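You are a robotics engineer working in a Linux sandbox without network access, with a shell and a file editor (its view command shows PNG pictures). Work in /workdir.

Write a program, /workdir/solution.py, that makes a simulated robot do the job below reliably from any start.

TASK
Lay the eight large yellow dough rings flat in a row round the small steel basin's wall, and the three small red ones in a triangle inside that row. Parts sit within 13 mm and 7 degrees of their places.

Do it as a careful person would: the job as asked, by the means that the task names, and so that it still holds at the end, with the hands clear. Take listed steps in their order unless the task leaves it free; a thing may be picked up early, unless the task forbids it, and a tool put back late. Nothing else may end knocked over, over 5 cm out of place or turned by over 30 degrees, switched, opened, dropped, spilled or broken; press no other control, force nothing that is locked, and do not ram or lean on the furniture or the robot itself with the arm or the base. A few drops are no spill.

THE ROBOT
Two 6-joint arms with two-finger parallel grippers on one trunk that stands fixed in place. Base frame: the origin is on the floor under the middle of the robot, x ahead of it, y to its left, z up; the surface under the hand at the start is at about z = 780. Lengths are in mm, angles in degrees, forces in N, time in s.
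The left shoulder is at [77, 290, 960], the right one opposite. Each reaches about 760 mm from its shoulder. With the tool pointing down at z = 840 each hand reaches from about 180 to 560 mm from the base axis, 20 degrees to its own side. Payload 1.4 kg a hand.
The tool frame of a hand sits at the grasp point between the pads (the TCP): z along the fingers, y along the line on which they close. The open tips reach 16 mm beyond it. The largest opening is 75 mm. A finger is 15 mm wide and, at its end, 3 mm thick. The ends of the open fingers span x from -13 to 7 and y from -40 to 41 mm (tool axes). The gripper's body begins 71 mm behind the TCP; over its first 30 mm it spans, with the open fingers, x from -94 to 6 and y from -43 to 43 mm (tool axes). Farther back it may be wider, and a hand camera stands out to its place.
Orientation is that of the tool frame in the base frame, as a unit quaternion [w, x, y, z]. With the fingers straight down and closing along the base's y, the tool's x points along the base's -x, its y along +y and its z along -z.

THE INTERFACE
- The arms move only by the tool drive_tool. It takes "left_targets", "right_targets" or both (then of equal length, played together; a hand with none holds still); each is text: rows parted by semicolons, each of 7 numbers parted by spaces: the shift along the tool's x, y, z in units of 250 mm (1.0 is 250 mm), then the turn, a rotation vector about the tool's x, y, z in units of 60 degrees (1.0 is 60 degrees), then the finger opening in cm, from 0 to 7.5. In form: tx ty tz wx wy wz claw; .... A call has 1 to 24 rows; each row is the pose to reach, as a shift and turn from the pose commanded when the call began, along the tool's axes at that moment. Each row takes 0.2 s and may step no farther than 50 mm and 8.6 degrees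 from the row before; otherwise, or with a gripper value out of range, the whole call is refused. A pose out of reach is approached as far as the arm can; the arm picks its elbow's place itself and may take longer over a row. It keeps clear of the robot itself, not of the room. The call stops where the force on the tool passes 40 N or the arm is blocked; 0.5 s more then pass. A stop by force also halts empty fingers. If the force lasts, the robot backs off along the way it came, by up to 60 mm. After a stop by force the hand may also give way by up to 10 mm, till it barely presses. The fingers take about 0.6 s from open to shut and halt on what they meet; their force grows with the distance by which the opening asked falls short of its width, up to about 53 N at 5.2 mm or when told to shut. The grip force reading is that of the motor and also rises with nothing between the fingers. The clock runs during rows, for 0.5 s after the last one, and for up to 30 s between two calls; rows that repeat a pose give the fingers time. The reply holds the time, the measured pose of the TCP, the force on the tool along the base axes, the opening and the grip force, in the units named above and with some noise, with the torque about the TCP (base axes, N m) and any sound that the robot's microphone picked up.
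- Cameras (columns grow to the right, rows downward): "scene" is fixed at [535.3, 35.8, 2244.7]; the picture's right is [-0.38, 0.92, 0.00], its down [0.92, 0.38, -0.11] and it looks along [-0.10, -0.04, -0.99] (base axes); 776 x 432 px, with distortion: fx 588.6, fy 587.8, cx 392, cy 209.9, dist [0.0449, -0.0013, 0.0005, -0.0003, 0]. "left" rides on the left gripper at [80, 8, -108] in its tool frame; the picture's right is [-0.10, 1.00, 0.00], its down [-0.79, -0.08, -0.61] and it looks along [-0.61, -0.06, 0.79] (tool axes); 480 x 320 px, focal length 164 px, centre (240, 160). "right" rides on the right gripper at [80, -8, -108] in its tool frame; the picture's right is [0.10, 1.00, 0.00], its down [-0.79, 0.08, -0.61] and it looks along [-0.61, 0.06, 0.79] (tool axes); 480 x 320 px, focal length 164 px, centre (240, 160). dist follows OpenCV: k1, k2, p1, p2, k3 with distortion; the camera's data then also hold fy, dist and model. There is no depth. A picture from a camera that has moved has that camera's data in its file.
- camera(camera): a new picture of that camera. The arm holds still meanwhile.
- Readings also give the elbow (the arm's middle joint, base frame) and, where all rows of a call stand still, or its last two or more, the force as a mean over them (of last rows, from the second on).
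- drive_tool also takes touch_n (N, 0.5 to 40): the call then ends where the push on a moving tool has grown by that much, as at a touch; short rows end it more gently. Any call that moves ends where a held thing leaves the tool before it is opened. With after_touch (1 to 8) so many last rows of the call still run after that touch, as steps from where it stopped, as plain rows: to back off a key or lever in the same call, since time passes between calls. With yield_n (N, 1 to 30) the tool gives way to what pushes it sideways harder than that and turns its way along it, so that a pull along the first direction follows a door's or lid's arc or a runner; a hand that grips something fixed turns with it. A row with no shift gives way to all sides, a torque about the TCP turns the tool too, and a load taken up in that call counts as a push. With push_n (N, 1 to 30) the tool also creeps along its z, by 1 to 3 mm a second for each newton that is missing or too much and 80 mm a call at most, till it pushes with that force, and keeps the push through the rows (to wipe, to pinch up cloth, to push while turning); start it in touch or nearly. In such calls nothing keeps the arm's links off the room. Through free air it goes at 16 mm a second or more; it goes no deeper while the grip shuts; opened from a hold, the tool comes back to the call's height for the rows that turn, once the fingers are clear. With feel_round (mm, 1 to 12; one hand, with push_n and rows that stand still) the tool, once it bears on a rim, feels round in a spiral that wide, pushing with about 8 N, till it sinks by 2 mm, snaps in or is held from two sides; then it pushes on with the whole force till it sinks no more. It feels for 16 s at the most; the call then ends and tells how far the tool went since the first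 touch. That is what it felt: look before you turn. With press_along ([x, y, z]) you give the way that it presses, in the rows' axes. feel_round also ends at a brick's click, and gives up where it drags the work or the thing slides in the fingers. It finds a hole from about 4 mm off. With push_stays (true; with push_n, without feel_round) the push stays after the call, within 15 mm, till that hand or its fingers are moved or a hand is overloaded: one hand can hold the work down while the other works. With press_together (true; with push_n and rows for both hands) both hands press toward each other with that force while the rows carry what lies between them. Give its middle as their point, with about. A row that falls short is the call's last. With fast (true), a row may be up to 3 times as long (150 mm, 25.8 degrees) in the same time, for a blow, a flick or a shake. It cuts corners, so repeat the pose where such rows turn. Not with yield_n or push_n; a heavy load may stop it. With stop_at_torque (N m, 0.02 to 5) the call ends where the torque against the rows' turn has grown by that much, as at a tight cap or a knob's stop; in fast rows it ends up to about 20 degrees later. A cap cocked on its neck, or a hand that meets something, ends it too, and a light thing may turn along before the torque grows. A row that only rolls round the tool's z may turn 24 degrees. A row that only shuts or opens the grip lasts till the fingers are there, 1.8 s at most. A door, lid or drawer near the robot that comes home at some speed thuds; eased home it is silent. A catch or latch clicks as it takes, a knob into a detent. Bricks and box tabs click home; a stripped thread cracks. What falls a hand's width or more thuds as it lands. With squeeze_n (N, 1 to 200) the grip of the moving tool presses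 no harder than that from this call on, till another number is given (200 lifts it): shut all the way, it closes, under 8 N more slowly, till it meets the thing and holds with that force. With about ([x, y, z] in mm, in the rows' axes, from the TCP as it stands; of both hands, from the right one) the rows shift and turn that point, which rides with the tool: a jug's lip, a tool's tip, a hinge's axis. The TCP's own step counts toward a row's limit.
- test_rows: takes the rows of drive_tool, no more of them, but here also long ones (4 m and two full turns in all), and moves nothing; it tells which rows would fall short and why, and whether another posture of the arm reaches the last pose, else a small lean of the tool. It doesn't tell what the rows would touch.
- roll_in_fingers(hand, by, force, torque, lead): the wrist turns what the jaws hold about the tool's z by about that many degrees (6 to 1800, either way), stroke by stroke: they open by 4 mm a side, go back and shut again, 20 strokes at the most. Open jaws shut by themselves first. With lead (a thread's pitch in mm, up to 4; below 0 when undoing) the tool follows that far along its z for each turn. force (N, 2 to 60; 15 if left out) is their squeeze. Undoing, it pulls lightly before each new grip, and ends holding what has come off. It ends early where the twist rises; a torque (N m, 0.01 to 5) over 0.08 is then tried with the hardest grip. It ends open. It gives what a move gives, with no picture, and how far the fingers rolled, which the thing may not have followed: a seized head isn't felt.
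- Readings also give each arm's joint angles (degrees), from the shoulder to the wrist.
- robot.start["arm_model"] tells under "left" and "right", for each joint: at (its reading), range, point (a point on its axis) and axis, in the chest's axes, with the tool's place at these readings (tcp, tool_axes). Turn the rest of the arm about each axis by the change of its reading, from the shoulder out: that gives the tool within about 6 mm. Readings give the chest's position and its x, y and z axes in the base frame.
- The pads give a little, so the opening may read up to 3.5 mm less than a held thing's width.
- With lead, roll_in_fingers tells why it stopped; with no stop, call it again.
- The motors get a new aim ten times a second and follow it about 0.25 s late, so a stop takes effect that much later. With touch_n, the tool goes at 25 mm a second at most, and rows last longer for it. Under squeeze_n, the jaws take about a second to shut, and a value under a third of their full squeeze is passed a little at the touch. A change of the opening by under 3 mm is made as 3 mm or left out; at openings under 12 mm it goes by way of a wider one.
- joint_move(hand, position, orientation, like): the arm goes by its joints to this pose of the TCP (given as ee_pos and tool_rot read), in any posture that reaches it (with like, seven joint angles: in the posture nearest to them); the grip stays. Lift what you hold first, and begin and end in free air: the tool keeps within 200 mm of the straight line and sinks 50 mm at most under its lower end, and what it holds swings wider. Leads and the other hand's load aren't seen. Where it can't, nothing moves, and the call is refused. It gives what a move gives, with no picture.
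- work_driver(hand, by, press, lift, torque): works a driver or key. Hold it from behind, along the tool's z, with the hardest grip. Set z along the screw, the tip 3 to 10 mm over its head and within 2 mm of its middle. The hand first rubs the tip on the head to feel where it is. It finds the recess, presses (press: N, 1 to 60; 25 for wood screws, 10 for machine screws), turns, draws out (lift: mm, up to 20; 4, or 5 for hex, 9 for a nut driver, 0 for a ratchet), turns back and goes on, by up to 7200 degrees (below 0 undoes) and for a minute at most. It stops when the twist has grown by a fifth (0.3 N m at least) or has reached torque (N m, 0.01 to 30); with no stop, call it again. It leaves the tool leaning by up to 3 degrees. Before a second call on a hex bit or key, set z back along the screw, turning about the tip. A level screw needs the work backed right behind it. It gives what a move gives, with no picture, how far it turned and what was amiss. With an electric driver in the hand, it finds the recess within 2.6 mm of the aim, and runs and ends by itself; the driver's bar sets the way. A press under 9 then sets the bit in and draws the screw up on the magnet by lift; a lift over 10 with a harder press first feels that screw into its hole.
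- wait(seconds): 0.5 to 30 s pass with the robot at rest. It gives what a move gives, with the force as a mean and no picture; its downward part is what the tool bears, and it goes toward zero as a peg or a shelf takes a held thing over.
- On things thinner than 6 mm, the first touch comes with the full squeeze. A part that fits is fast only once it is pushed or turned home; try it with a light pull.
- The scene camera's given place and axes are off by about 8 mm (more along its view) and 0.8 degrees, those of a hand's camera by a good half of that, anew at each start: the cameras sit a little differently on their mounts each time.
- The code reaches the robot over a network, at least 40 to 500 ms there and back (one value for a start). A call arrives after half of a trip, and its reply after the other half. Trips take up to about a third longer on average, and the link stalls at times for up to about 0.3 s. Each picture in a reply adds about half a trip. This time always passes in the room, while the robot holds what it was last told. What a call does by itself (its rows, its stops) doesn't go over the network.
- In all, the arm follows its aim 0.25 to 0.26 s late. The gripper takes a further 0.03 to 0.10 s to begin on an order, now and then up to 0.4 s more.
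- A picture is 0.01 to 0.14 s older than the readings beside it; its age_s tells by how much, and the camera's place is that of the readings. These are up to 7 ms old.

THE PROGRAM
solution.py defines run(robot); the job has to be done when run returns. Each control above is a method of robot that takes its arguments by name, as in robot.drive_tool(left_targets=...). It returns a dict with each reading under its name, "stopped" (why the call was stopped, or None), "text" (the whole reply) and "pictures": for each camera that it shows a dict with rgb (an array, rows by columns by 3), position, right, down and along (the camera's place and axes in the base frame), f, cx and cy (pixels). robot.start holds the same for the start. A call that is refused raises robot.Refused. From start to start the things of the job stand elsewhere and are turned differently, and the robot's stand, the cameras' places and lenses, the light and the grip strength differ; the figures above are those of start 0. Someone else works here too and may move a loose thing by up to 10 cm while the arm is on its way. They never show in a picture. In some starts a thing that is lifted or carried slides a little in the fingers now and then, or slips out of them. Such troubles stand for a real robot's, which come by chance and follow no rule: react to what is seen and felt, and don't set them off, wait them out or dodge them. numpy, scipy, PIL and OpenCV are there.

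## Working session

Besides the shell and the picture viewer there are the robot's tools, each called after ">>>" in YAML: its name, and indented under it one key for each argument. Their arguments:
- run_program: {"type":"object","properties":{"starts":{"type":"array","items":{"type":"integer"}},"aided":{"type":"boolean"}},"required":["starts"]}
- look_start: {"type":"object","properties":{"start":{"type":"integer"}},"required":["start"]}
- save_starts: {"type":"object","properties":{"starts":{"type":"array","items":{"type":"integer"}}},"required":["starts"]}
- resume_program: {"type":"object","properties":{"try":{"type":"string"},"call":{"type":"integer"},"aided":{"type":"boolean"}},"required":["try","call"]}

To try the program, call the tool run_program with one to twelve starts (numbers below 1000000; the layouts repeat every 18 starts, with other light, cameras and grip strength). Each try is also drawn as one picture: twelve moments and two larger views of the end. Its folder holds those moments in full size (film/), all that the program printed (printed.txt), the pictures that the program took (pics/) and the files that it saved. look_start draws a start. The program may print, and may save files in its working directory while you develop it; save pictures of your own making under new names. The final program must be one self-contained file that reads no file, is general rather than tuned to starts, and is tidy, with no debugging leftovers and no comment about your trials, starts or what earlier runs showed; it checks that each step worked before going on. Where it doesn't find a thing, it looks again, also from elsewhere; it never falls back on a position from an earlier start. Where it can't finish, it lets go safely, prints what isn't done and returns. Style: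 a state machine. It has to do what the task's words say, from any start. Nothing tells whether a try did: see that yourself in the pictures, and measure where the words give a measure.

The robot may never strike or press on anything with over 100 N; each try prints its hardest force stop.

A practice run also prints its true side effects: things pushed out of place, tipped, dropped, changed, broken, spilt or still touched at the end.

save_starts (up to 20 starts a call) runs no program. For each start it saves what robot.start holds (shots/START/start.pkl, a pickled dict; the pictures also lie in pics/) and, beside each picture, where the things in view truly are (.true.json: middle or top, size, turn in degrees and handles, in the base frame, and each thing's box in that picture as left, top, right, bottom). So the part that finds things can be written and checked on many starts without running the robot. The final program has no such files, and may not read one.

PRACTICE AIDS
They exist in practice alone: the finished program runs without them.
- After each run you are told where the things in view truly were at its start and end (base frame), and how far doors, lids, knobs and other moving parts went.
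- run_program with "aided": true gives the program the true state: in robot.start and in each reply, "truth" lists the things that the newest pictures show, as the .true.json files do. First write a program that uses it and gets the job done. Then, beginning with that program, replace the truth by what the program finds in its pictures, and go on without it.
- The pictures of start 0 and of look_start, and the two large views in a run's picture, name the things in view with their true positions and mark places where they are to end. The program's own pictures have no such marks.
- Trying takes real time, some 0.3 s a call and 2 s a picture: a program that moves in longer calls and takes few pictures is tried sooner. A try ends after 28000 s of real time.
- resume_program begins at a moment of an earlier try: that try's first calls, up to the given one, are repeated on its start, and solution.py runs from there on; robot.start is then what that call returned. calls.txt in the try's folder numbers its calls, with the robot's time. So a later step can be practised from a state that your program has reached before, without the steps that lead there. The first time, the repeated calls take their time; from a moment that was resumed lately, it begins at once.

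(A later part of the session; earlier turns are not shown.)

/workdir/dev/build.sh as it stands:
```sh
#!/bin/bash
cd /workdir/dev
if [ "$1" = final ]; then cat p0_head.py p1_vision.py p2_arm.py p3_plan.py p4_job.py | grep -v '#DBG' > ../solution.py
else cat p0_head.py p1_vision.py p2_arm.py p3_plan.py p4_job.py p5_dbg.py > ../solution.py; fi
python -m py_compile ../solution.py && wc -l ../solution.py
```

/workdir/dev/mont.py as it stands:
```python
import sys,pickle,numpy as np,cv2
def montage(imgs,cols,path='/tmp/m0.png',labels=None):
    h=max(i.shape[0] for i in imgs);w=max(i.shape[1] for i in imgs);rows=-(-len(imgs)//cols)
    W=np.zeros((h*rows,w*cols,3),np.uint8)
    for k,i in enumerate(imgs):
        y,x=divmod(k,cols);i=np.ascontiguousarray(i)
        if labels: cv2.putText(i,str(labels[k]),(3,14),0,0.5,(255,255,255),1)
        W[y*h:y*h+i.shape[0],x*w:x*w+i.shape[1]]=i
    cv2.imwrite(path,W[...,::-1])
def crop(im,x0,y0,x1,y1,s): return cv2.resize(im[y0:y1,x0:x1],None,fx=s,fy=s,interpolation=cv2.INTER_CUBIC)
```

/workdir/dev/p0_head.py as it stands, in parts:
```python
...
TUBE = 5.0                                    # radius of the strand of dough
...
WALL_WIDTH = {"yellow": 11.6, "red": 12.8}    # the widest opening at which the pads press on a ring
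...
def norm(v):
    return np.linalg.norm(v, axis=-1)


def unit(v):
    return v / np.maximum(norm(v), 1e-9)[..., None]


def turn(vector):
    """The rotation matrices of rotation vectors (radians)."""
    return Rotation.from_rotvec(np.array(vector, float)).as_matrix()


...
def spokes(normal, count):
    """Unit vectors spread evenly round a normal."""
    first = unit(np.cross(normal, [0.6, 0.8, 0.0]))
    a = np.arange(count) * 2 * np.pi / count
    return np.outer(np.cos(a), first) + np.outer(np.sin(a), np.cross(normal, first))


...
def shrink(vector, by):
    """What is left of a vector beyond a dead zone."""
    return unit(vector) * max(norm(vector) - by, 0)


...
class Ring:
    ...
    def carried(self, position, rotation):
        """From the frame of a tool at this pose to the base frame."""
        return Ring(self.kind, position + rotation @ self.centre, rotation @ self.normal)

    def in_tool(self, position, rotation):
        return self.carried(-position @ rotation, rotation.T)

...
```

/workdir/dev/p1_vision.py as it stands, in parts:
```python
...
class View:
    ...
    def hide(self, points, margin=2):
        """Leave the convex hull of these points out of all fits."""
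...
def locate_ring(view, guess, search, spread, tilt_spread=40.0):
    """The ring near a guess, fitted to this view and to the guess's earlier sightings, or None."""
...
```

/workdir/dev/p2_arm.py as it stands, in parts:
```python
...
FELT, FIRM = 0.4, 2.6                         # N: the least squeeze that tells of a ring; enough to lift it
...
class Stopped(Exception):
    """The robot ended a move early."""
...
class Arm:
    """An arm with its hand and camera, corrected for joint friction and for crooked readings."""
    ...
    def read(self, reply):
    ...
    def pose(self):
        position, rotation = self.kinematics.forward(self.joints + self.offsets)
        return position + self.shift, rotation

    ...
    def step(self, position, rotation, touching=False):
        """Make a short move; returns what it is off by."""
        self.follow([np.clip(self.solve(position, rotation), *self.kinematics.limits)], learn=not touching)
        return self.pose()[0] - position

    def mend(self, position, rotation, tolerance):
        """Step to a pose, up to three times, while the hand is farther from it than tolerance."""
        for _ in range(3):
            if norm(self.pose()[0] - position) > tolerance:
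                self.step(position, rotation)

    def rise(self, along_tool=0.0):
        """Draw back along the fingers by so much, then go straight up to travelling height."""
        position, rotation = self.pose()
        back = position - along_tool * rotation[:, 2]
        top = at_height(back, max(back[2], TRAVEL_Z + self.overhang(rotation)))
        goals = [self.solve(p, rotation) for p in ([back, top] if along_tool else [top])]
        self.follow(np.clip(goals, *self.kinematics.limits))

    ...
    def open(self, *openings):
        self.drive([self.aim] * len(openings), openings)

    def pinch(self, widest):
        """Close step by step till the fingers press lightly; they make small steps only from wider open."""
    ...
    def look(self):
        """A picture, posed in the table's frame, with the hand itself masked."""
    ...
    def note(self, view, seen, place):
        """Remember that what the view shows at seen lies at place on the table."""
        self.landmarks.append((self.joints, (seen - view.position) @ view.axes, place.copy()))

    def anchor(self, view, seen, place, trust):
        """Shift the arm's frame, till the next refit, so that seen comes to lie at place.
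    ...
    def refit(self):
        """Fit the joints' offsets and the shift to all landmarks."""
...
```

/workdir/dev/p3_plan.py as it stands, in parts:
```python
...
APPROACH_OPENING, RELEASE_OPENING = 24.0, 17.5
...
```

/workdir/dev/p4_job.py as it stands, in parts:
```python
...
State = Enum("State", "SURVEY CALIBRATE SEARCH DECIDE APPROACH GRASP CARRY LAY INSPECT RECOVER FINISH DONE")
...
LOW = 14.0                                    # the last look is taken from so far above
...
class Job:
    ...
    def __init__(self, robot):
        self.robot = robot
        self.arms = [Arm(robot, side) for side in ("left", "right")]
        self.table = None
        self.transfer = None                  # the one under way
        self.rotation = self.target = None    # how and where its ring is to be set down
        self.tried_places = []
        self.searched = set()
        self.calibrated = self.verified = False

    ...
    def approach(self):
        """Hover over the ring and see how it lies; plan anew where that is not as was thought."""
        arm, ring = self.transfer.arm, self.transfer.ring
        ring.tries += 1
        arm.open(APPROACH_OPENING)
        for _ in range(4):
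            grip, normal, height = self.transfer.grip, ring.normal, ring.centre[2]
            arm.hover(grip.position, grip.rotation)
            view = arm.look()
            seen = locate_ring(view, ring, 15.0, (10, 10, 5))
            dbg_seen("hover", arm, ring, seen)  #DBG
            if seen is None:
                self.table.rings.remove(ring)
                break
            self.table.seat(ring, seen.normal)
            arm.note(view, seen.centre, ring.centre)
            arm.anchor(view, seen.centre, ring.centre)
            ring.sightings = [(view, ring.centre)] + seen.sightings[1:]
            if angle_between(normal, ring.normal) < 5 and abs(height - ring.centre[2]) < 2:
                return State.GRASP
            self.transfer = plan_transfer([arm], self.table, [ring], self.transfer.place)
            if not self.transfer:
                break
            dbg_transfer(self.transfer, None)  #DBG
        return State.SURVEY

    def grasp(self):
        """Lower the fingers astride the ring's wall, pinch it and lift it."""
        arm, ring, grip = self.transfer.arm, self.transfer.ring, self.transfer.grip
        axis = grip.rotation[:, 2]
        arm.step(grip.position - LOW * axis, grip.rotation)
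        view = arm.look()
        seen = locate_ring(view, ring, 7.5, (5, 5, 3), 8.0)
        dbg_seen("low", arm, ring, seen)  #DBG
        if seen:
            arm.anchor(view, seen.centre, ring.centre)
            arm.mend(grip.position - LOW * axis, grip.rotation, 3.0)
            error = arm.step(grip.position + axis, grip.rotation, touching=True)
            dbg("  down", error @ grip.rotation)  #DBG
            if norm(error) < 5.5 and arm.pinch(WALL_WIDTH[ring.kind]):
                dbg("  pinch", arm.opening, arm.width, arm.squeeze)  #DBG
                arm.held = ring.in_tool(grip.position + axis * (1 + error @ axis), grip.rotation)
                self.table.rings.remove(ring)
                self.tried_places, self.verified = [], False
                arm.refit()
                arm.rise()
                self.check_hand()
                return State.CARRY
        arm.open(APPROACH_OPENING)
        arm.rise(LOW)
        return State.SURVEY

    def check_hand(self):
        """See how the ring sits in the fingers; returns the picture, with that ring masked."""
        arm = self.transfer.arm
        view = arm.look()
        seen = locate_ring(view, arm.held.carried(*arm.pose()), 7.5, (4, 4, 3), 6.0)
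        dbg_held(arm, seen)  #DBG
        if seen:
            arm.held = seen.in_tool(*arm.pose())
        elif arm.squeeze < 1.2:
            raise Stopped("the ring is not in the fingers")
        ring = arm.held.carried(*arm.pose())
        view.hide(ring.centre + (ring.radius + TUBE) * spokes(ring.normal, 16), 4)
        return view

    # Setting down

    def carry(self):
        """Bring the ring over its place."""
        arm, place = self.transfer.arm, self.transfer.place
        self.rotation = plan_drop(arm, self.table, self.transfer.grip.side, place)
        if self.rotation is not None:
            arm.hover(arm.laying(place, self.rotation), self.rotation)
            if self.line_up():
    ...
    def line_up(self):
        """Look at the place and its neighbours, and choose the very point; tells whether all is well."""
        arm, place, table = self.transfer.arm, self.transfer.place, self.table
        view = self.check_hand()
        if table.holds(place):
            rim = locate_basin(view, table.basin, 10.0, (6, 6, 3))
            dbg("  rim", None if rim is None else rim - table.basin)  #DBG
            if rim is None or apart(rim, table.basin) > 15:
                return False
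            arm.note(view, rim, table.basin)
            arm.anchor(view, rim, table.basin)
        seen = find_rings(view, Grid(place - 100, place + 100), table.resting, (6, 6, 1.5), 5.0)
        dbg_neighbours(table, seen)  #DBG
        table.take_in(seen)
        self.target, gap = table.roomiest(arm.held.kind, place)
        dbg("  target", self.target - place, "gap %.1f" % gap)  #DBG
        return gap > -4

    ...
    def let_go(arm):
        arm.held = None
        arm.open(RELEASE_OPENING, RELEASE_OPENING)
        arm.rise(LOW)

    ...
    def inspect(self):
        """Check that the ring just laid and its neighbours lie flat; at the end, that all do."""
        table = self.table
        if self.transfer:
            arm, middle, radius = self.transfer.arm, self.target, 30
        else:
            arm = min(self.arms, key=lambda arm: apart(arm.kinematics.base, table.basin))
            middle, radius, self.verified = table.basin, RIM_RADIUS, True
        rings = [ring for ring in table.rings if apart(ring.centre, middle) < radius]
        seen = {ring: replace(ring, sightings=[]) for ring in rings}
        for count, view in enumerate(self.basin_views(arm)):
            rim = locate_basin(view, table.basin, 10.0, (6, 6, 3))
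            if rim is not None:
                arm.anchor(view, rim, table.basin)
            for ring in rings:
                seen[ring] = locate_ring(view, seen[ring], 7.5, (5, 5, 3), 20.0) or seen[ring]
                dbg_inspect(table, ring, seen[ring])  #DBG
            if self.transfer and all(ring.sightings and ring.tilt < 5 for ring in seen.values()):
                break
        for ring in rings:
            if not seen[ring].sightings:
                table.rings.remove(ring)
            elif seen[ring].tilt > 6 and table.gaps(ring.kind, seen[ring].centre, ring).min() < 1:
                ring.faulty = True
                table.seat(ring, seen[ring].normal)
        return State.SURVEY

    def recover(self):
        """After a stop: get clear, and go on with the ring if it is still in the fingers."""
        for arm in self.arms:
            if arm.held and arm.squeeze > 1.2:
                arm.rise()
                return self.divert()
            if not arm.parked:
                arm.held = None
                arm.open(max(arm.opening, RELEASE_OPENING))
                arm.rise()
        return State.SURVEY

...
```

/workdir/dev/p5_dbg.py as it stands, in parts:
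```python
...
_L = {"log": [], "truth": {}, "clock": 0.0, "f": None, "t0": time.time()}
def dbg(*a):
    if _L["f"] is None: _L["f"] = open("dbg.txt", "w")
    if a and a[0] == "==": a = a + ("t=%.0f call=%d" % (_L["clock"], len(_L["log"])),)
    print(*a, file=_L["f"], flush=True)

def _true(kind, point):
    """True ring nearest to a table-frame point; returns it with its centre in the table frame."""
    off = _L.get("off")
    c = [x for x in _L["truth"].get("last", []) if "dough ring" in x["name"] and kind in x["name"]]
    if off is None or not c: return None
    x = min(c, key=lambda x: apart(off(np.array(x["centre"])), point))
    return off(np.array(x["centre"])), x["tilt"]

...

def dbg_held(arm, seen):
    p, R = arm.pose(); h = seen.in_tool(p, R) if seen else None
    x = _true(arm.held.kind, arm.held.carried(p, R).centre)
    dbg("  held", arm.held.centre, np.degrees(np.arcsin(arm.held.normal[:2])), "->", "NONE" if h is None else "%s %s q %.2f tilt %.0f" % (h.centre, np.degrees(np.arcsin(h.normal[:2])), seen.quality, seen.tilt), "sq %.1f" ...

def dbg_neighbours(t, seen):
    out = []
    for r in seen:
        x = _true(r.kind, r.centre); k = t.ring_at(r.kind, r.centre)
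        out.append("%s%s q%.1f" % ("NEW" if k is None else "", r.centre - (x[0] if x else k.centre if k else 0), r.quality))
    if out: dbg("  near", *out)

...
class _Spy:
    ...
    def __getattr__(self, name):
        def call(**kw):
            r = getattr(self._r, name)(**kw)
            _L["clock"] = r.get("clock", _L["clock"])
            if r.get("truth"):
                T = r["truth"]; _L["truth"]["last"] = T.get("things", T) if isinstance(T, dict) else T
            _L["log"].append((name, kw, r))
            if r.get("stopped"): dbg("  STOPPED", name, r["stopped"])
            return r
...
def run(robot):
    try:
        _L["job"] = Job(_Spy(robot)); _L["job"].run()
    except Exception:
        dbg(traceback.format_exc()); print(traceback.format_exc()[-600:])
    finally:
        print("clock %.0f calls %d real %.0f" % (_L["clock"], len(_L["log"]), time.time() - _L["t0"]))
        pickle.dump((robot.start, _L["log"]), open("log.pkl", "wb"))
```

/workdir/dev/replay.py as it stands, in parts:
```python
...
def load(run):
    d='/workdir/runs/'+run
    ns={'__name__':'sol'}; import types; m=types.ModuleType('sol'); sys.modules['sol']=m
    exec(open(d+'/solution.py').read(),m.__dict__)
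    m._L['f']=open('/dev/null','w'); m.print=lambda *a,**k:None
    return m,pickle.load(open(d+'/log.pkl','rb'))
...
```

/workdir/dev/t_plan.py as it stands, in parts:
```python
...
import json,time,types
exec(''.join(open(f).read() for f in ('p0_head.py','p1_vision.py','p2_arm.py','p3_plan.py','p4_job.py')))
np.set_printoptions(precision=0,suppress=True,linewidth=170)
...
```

```bash
cd /workdir/dev; python - <<'EOF'
def sub(f,a,b,n=1):
    s=open(f).read(); assert s.count(a)>=1,(f,a); assert n!=1 or s.count(a)==1,(f,a,s.count(a)); open(f,'w').write(s.replace(a,b))
f='p4_job.py'
sub(f,'''            arm.anchor(view, seen.centre, ring.centre)
            ring.sightings =''','''            arm.anchor(view, seen.centre, ring.centre, 0.7)
            ring.sightings =''')
s=open(f).read()
a=s.index('        if seen:\n            arm.anchor(view, seen.centre, ring.centre)\n'); b=s.index('    # Setting down')
s=s[:a]+'''        if seen:
            arm.anchor(view, seen.centre, ring.centre, 0.4)
            arm.mend(grip.position - LOW * axis, grip.rotation, 3.0)
            error = arm.step(grip.position - 4 * axis, grip.rotation, touching=True)
            dbg("  astride", error @ grip.rotation)  #DBG
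            if norm(error) < 4.5:             # else a finger stands on something
                arm.step(grip.position + 2 * axis, grip.rotation, touching=True)
                dbg("  down", (arm.pose()[0] - grip.position) @ grip.rotation)  #DBG
                if arm.pinch(WALL_WIDTH[ring.kind]):
                    dbg("  pinch", arm.opening, arm.width, arm.squeeze)  #DBG
                    arm.held = self.gripped = ring.in_tool(grip.position, grip.rotation)
                    self.table.rings.remove(ring)
                    self.tried_places, self.verified = [], False
                    arm.refit()
                    arm.rise()
                    self.check_hand()
                    return State.CARRY
        arm.open(APPROACH_OPENING)
        arm.rise(LOW)
        return State.SURVEY

    def see_held(self, view):
        """See whether the ring has moved in the fingers; tells whether it is seen or felt there."""
        arm, gripped = self.transfer.arm, self.gripped
        seen = locate_ring(view, gripped.carried(*arm.pose()), 7.5, (4, 4, 3), 6.0)
        dbg_held(arm, gripped, seen)  #DBG
        if seen and seen.quality > 0.65:
            seen = seen.in_tool(*arm.pose())
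            shift, ray = seen.centre - gripped.centre, unit(seen.centre - arm.mount)
            along = ray * (shift @ ray)
            if norm(shift) < 14:              # the pinch itself bends the ring a little
                bend = shrink(np.cross(gripped.normal, seen.normal), np.radians(7))
                arm.held = Ring(seen.kind, gripped.centre + shrink(shift - along, 2) + shrink(along, 5),
                                turn(bend) @ gripped.normal)
                return True
        return arm.squeeze > FELT

    def check_hand(self):
        """Make sure of the ring in the fingers; returns the picture, with that ring masked."""
        arm = self.transfer.arm
        view = arm.look()
        if not self.see_held(view):
            raise Stopped("the ring is not in the fingers")
        ring = arm.held.carried(*arm.pose())
        view.hide(ring.centre + (ring.radius + TUBE) * spokes(ring.normal, 16), 4)
        return view

'''+s[b:]
open(f,'w').write(s)
sub(f,'''            arm.note(view, rim, table.basin)
            arm.anchor(view, rim, table.basin)''','''            arm.note(view, rim, table.basin)
            arm.anchor(view, rim, table.basin, 0.7)''')
sub(f,'''            if rim is not None:
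                arm.anchor(view, rim, table.basin)''','''            if rim is not None:
                arm.anchor(view, rim, table.basin, 0.7)''')
sub(f,'arm.open(RELEASE_OPENING, RELEASE_OPENING)','arm.open(RELEASE_OPENING)')
sub(f,'if arm.held and arm.squeeze > 1.2:','if arm.held and self.see_held(arm.look()):')
sub(f,'''        self.rotation = self.target = None ''','''        self.gripped = None                   # its ring in the tool frame, as it was pinched
        self.rotation = self.target = None ''')
f='p5_dbg.py'
s=open(f).read()
a=s.index('def dbg_held'); b=s.index('def dbg_neighbours')
s=s[:a]+'''def dbg_held(arm, g, seen):
    p, R = arm.pose(); h = seen.in_tool(p, R) if seen else None
    x = _true(g.kind, g.carried(p, R).centre)
    dbg("  held", g.centre, np.degrees(np.arcsin(g.normal[:2])), "->", "NONE" if h is None else "d %s %s q %.2f" % (h.centre - g.centre, np.degrees(np.arcsin(h.normal[:2]) - np.arcsin(g.normal[:2])), seen.quality), "sq %.1f w %.1f" % (arm.squeeze, arm.width), "exp tilt %.0f" % g.carried(p, R).tilt, "" if x is None else "true d %s tilt %.0f" % ((x[0] - p) @ R - g.centre, x[1]))

'''+s[b:]
s=s.replace('''            if r.get("stopped"): dbg''','''            if name == "drive_tool" and len(_L["log"]) > 1:
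                for sd in ("left", "right"):
                    t = kw.get(sd + "_targets")
                    if t and t.count(";") < 2 and float(t.split()[-1]) < 1.4 and "job" in _L and _L["job"].calibrated:
                        dbg("    stroke %.2f -> %.1f / %.1f" % (10 * float(t.split()[-1]), r[sd + "_gripper_width"], r[sd + "_gripper_force"]))
            if _L["clock"] > LIMIT: raise KeyError("dev limit")
            if r.get("stopped"): dbg''').replace('_L = {','LIMIT = 1000\n_L = {',1).replace('print(traceback.format_exc()[-600:])','print(traceback.format_exc()[-300:])')
open(f,'w').write(s)
EOF
./build.sh; export OMP_NUM_THREADS=1; (timeout 560 python t_plan.py 0 1 2 3 4 5 6 7 8 > /tmp/a.txt 2>&1 & timeout 560 python t_plan.py 9 10 11 12 13 14 15 16 17 > /tmp/b.txt 2>&1; wait); cat /tmp/a.txt /tmp/b.txt
```

```text
1579 ../solution.py
0 [ 547. -106.] placed 11 5s [True, True] R1 R0 L2 lw6 R2 L1 lw6 R2 L2 R16 R0 R0 R0
1 [638. -56.] placed 11 5s [True, True] R6(s14) lw13 R9(s15) L10(s23) lw10 R6 L5(s15) L7(s20) L4 L6(s17) R3 R4 R4
2 [ 559. -148.] placed 11 3s [True, True] R1 R0 R2 lw6 R2 L3 L3 L2 L6(s19) R0 R0 R1
3 [ 439. -159.] placed 11 4s [True, True] R1 R2 L1 R5 L1 lw6 R2 L1 L16 R0 R0 R0
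4 [ 390. -143.] placed 11 2s [True, True] R0 R0 R0 R1 L0 L2 L0 L2 R0 R2 R2
5 [455. -65.] placed 11 2s [True, True] R0 L2 L0 L1 L0 L0 L0 L0 R0 R0 R1
6 [376. -44.] placed 11 6s [True, True] L0 L0 L0 L1 L5 L9 L12 R13 R0 R0 R1
7 [ 466. -108.] placed 11 4s [True, True] R1 L4(s14) L1 L5 L1 L3 L0 R14 R0 R1 R1
8 [ 565. -131.] placed 11 2s [True, True] R2 R2 R2 L7 L4(s14) L6(s19) L3 L4(s14) R0 R0 R1
9 [ 552. -143.] placed 11 5s [True, True] R1 R4 R5 lw6 R2 L4 lw6 R2 L3 L5(s14) R0 R0 R0
10 [ 501. -150.] placed 11 2s [True, True] R0 R1 R1 L4 L2 L4(s14) L1 L2 R0 R0 R0
11 [492. -59.] placed 11 2s [True, True] R0 L2 L1 L5(s14) L0 L2 L0 L1 R0 R0 R1
12 [ 577. -163.] placed 11 5s [True, True] R2 R2 R5 lw6 R2 L7(s15) lw6 R2 L5 lw6 R0 R1 R0 R0
13 [398.  -1.] placed 11 8s [True, True] L0 L0 L0 L1 L13 L13 L14 L15 R0 R1 R1
14 [449. -52.] placed 11 4s [True, True] R0 L2 L0 L1 L0 L0 L0 L7 R0 R1 R1
15 [ 497. -150.] placed 11 3s [True, True] R0 R0 R0 R3 L1 L3(s14) L1 L2 R0 R0 R1
16 [ 460. -150.] placed 11 4s [True, True] R0 R0 L1 R2 L1 L2 L1 L11 R0 R1 R1
17 [ 360. -150.] placed 11 7s [True, True] R0 R0 R1 L1 L0 L1 R12 R15 R1 R14 R18
```

```bash
cd /workdir/dev; export OMP_NUM_THREADS=1; cat > v_mask.py <<'EOF'
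from mont import *
import types
exec(''.join(open(f).read() for f in ('p0_head.py','p1_vision.py','p2_arm.py')))
ims=[];lab=[]
for run,calls in (('009_start8',(9,12,212,420)),('009_start5',(9,60,147,33,155))):
    st,log=pickle.load(open(f'/workdir/runs/{run}/log.pkl','rb')); st.setdefault('stopped',None)
    for c in calls:
        while not(log[c-1][0]=='camera' and log[c-1][1]['camera']!='scene'): c+=1
        side=log[c-1][1]['camera']
        arm=Arm(types.SimpleNamespace(start=st,camera=lambda camera:log[c-1][2]),side)
        k=c-2
        while side+'_gripper_width' not in log[k][2]: k-=1
        arm.width=log[k][2][side+'_gripper_width']
        v=arm.look(); im=255*(v.rgb/255)**0.6; im[np.isnan(v.maps['steel'])]*=(1,0.6,0.6); ims.append(im.astype(np.uint8)); lab.append('%d %s %.0f'%(c,side,arm.width))
montage(ims,3,labels=lab)
EOF
python v_mask.py
```

```text
(no output)
```

View /tmp/m0.png

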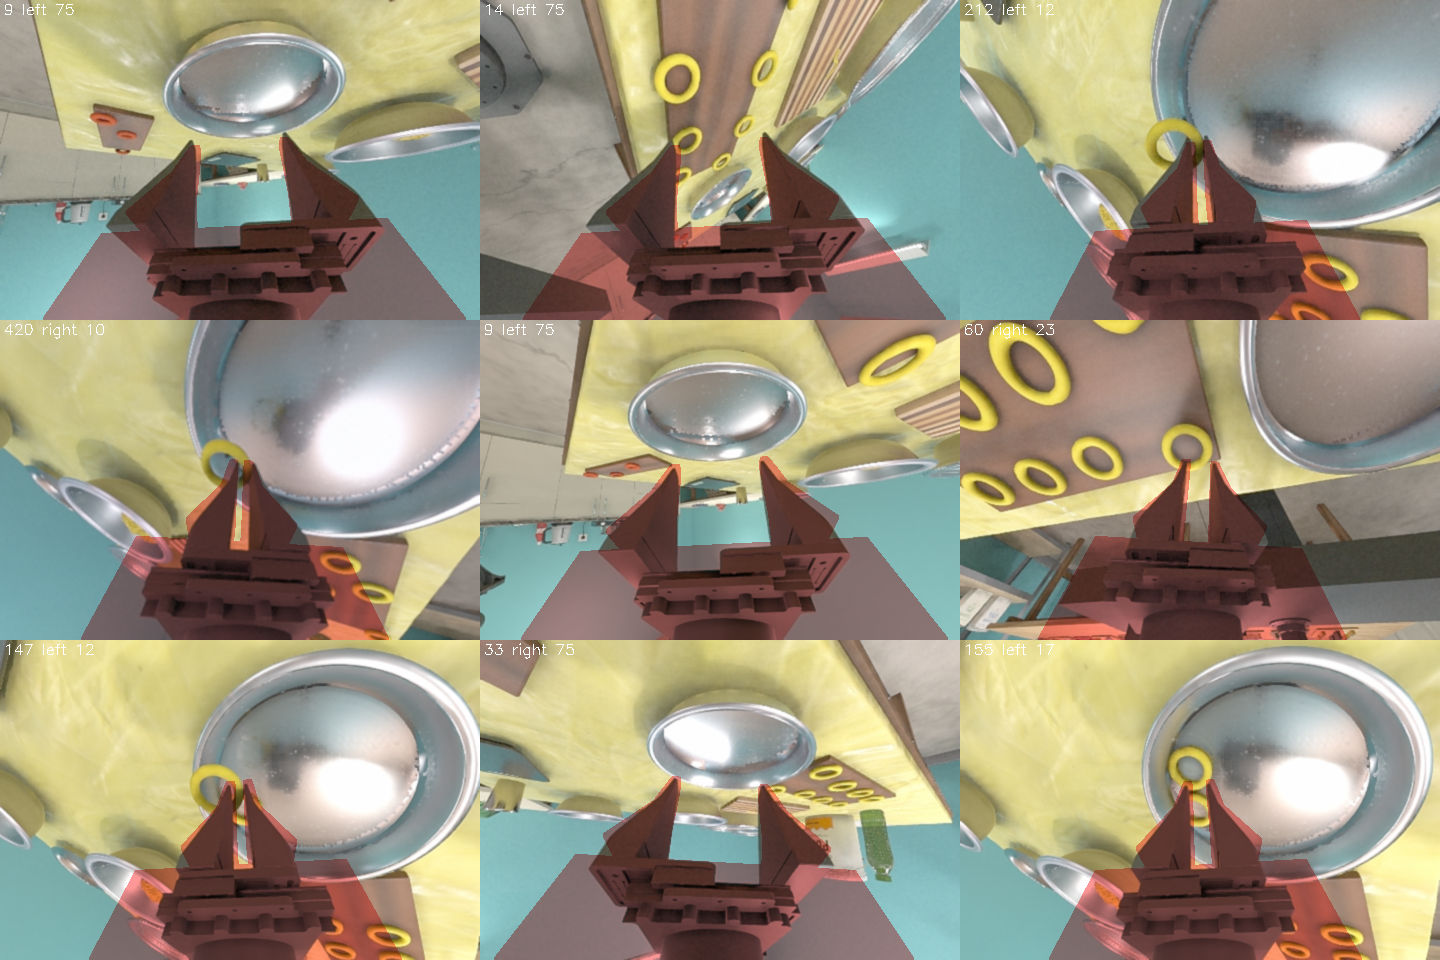

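>>> run_program:
  starts: [5,7]
  aided: true

```text
start 5: the program ran to its end; ended at 1002 s after 453 calls; force stops 0; side effects: rg yellow broken; rg yellow is still touched; picture: runs/011_start5/film.png
truly, at the start (base frame, mm): small steel basin middle [455.0, -65.0, 799.0], turned -87.0 degrees; large yellow dough ring middle [394.0, 383.0, 797.0], turned -168.0 degrees; large yellow dough ring middle [394.0, 299.0, 797.0], turned -133.0 degrees; large yellow dough ring middle [402.0, 215.0, 797.0], turned -160.0 degrees; large yellow dough ring middle [391.0, 114.0, 797.0], turned 30.0 degrees; large yellow dough ring middle [477.0, 389.0, 797.0], turned 94.0 degrees; large yellow dough ring middle [485.0, 302.0, 797.0], turned -162.0 degrees; large yellow dough ring middle [489.0, 215.0, 797.0], turned -10.0 degrees; large yellow dough ring middle [517.0, 127.0, 797.0], turned 8.0 degrees; small red dough ring middle [421.0, -356.0, 797.0], turned 94.0 degrees; small red dough ring middle [410.0, -463.0, 797.0], turned -58.0 degrees; small red dough ring middle [352.0, -506.0, 797.0], turned -42.0 degrees; narrow pastry board middle [426.0, -409.0, 786.0], turned -114.0 degrees; wide pastry board middle [441.0, 257.0, 786.0], turned -87.0 degrees
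truly, at the end (base frame, mm): small steel basin middle [450.0, -49.0, 799.0], turned -87.0 degrees; large yellow dough ring middle [512.0, -3.0, 789.0], turned -43.0 degrees; large yellow dough ring middle [504.0, -103.0, 789.0], turned -3.0 degrees; large yellow dough ring middle [454.0, -125.0, 789.0], turned -23.0 degrees; large yellow dough ring middle [526.0, -54.0, 789.0], turned 7.0 degrees; large yellow dough ring middle [477.0, 389.0, 797.0], turned 94.0 degrees; large yellow dough ring middle [485.0, 302.0, 797.0], turned -162.0 degrees; large yellow dough ring middle [442.0, 27.0, 802.0], turned -115.0 degrees; large yellow dough ring middle [517.0, 127.0, 797.0], turned 8.0 degrees; small red dough ring middle [421.0, -356.0, 797.0], turned 94.0 degrees; small red dough ring middle [410.0, -463.0, 797.0], turned -58.0 degrees; small red dough ring middle [352.0, -506.0, 797.0], turned -42.0 degrees; wide pastry board middle [441.0, 257.0, 786.0], turned -87.0 degrees; dough scrap middle [776.0, 34.0, 794.0]; narrow pastry board middle [426.0, -409.0, 786.0], turned -114.0 degrees; striped board middle [722.0, 309.0, 788.0], turned -73.0 degrees
truly, parts that move: kitchen scale tare button slides from 0 (shut) to 2 (open) mm: -0 at the start, -0 to -0 on the way, -0 at the end; hanging ring turns from -1 (shut) to 100 (open) degrees: -0.4 at the start, -0.4 to -0.4 on the way, -0.4 at the end
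^^^^^^^^^^^^^^^
  File "solution.py", line 620, in drive
    reply = self.robot.drive_tool(**{self.side + "_targets": text})
  File "solution.py", line 1567, in call
    if _L["clock"] > LIMIT: raise KeyError("dev limit")
                            ^^^^^^^^^^^^^^^^^^^^^^^^^^^
KeyError: 'dev limit'

clock 1001 calls 453 real 1910

start 7: the program ran to its end; ended at 1001 s after 528 calls; force stops 0; side effects: rg yellow broken; rg yellow broken; rg yellow broken; rg basin is still touched; rg yellow is still touched; picture: runs/011_start7/film.png
truly, at the start (base frame, mm): small steel basin middle [466.0, -108.0, 799.0], turned -93.0 degrees; large yellow dough ring middle [328.0, 400.0, 797.0], turned -62.0 degrees; large yellow dough ring middle [311.0, 316.0, 797.0], turned -175.0 degrees; large yellow dough ring middle [273.0, 215.0, 793.0], turned -140.0 degrees; large yellow dough ring middle [321.0, 107.0, 797.0], turned -123.0 degrees; large yellow dough ring middle [441.0, 368.0, 797.0], turned 81.0 degrees; large yellow dough ring middle [428.0, 281.0, 797.0], turned -175.0 degrees; large yellow dough ring middle [431.0, 200.0, 797.0], turned 85.0 degrees; large yellow dough ring middle [443.0, 85.0, 793.0], turned -111.0 degrees; small red dough ring middle [296.0, -387.0, 791.0], turned 18.0 degrees; small red dough ring middle [377.0, -307.0, 797.0], turned -79.0 degrees; small red dough ring middle [398.0, -500.0, 792.0], turned -165.0 degrees; wide pastry board middle [375.0, 247.0, 786.0], turned -100.0 degrees; narrow pastry board middle [355.0, -375.0, 786.0], turned -90.0 degrees
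truly, at the end (base frame, mm): small steel basin middle [466.0, -106.0, 799.0], turned -92.0 degrees; large yellow dough ring middle [472.0, -32.0, 789.0], turned -57.0 degrees; large yellow dough ring middle [519.0, -57.0, 789.0], turned -31.0 degrees; large yellow dough ring middle [521.0, -158.0, 789.0], turned 167.0 degrees; large yellow dough ring middle [547.0, -103.0, 789.0], turned -149.0 degrees; large yellow dough ring middle [420.0, -159.0, 789.0], turned 9.0 degrees; large yellow dough ring middle [432.0, 277.0, 797.0], turned -168.0 degrees; large yellow dough ring middle [470.0, -180.0, 789.0], turned -131.0 degrees; large yellow dough ring middle [449.0, 86.0, 791.0], turned -110.0 degrees; small red dough ring middle [296.0, -387.0, 791.0], turned 18.0 degrees; small red dough ring middle [377.0, -307.0, 797.0], turned -79.0 degrees; small red dough ring middle [398.0, -500.0, 792.0], turned -165.0 degrees; narrow pastry board middle [355.0, -375.0, 786.0], turned -90.0 degrees; dough scrap middle [726.0, 33.0, 794.0]; wide pastry board middle [378.0, 243.0, 786.0], turned -100.0 degrees; steel mixing bowl middle [786.0, 48.0, 821.0], turned -90.0 degrees
truly, parts that move: kitchen scale tare button slides from 0 (shut) to 2 (open) mm: -0 at the start, -0 to -0 on the way, -0 at the end; hanging ring turns from -1 (shut) to 100 (open) degrees: -0.4 at the start, -0.4 to -0.4 on the way, -0.4 at the end
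grasp was cut short: the ring is not in the fingers
grasp was cut short: the ring is not in the fingers
grasp was cut short: the ring is not in the fingers
grasp was cut short: the ring is not in the fingers
grasp was cut short: the ring is not in the fingers
^^^^^^^^^^^^^^^
  File "solution.py", line 620, in drive
    reply = self.robot.drive_tool(**{self.side + "_targets": text})
  File "solution.py", line 1567, in call
    if _L["clock"] > LIMIT: raise KeyError("dev limit")
                            ^^^^^^^^^^^^^^^^^^^^^^^^^^^
KeyError: 'dev limit'

clock 1001 calls 528 real 1914
```

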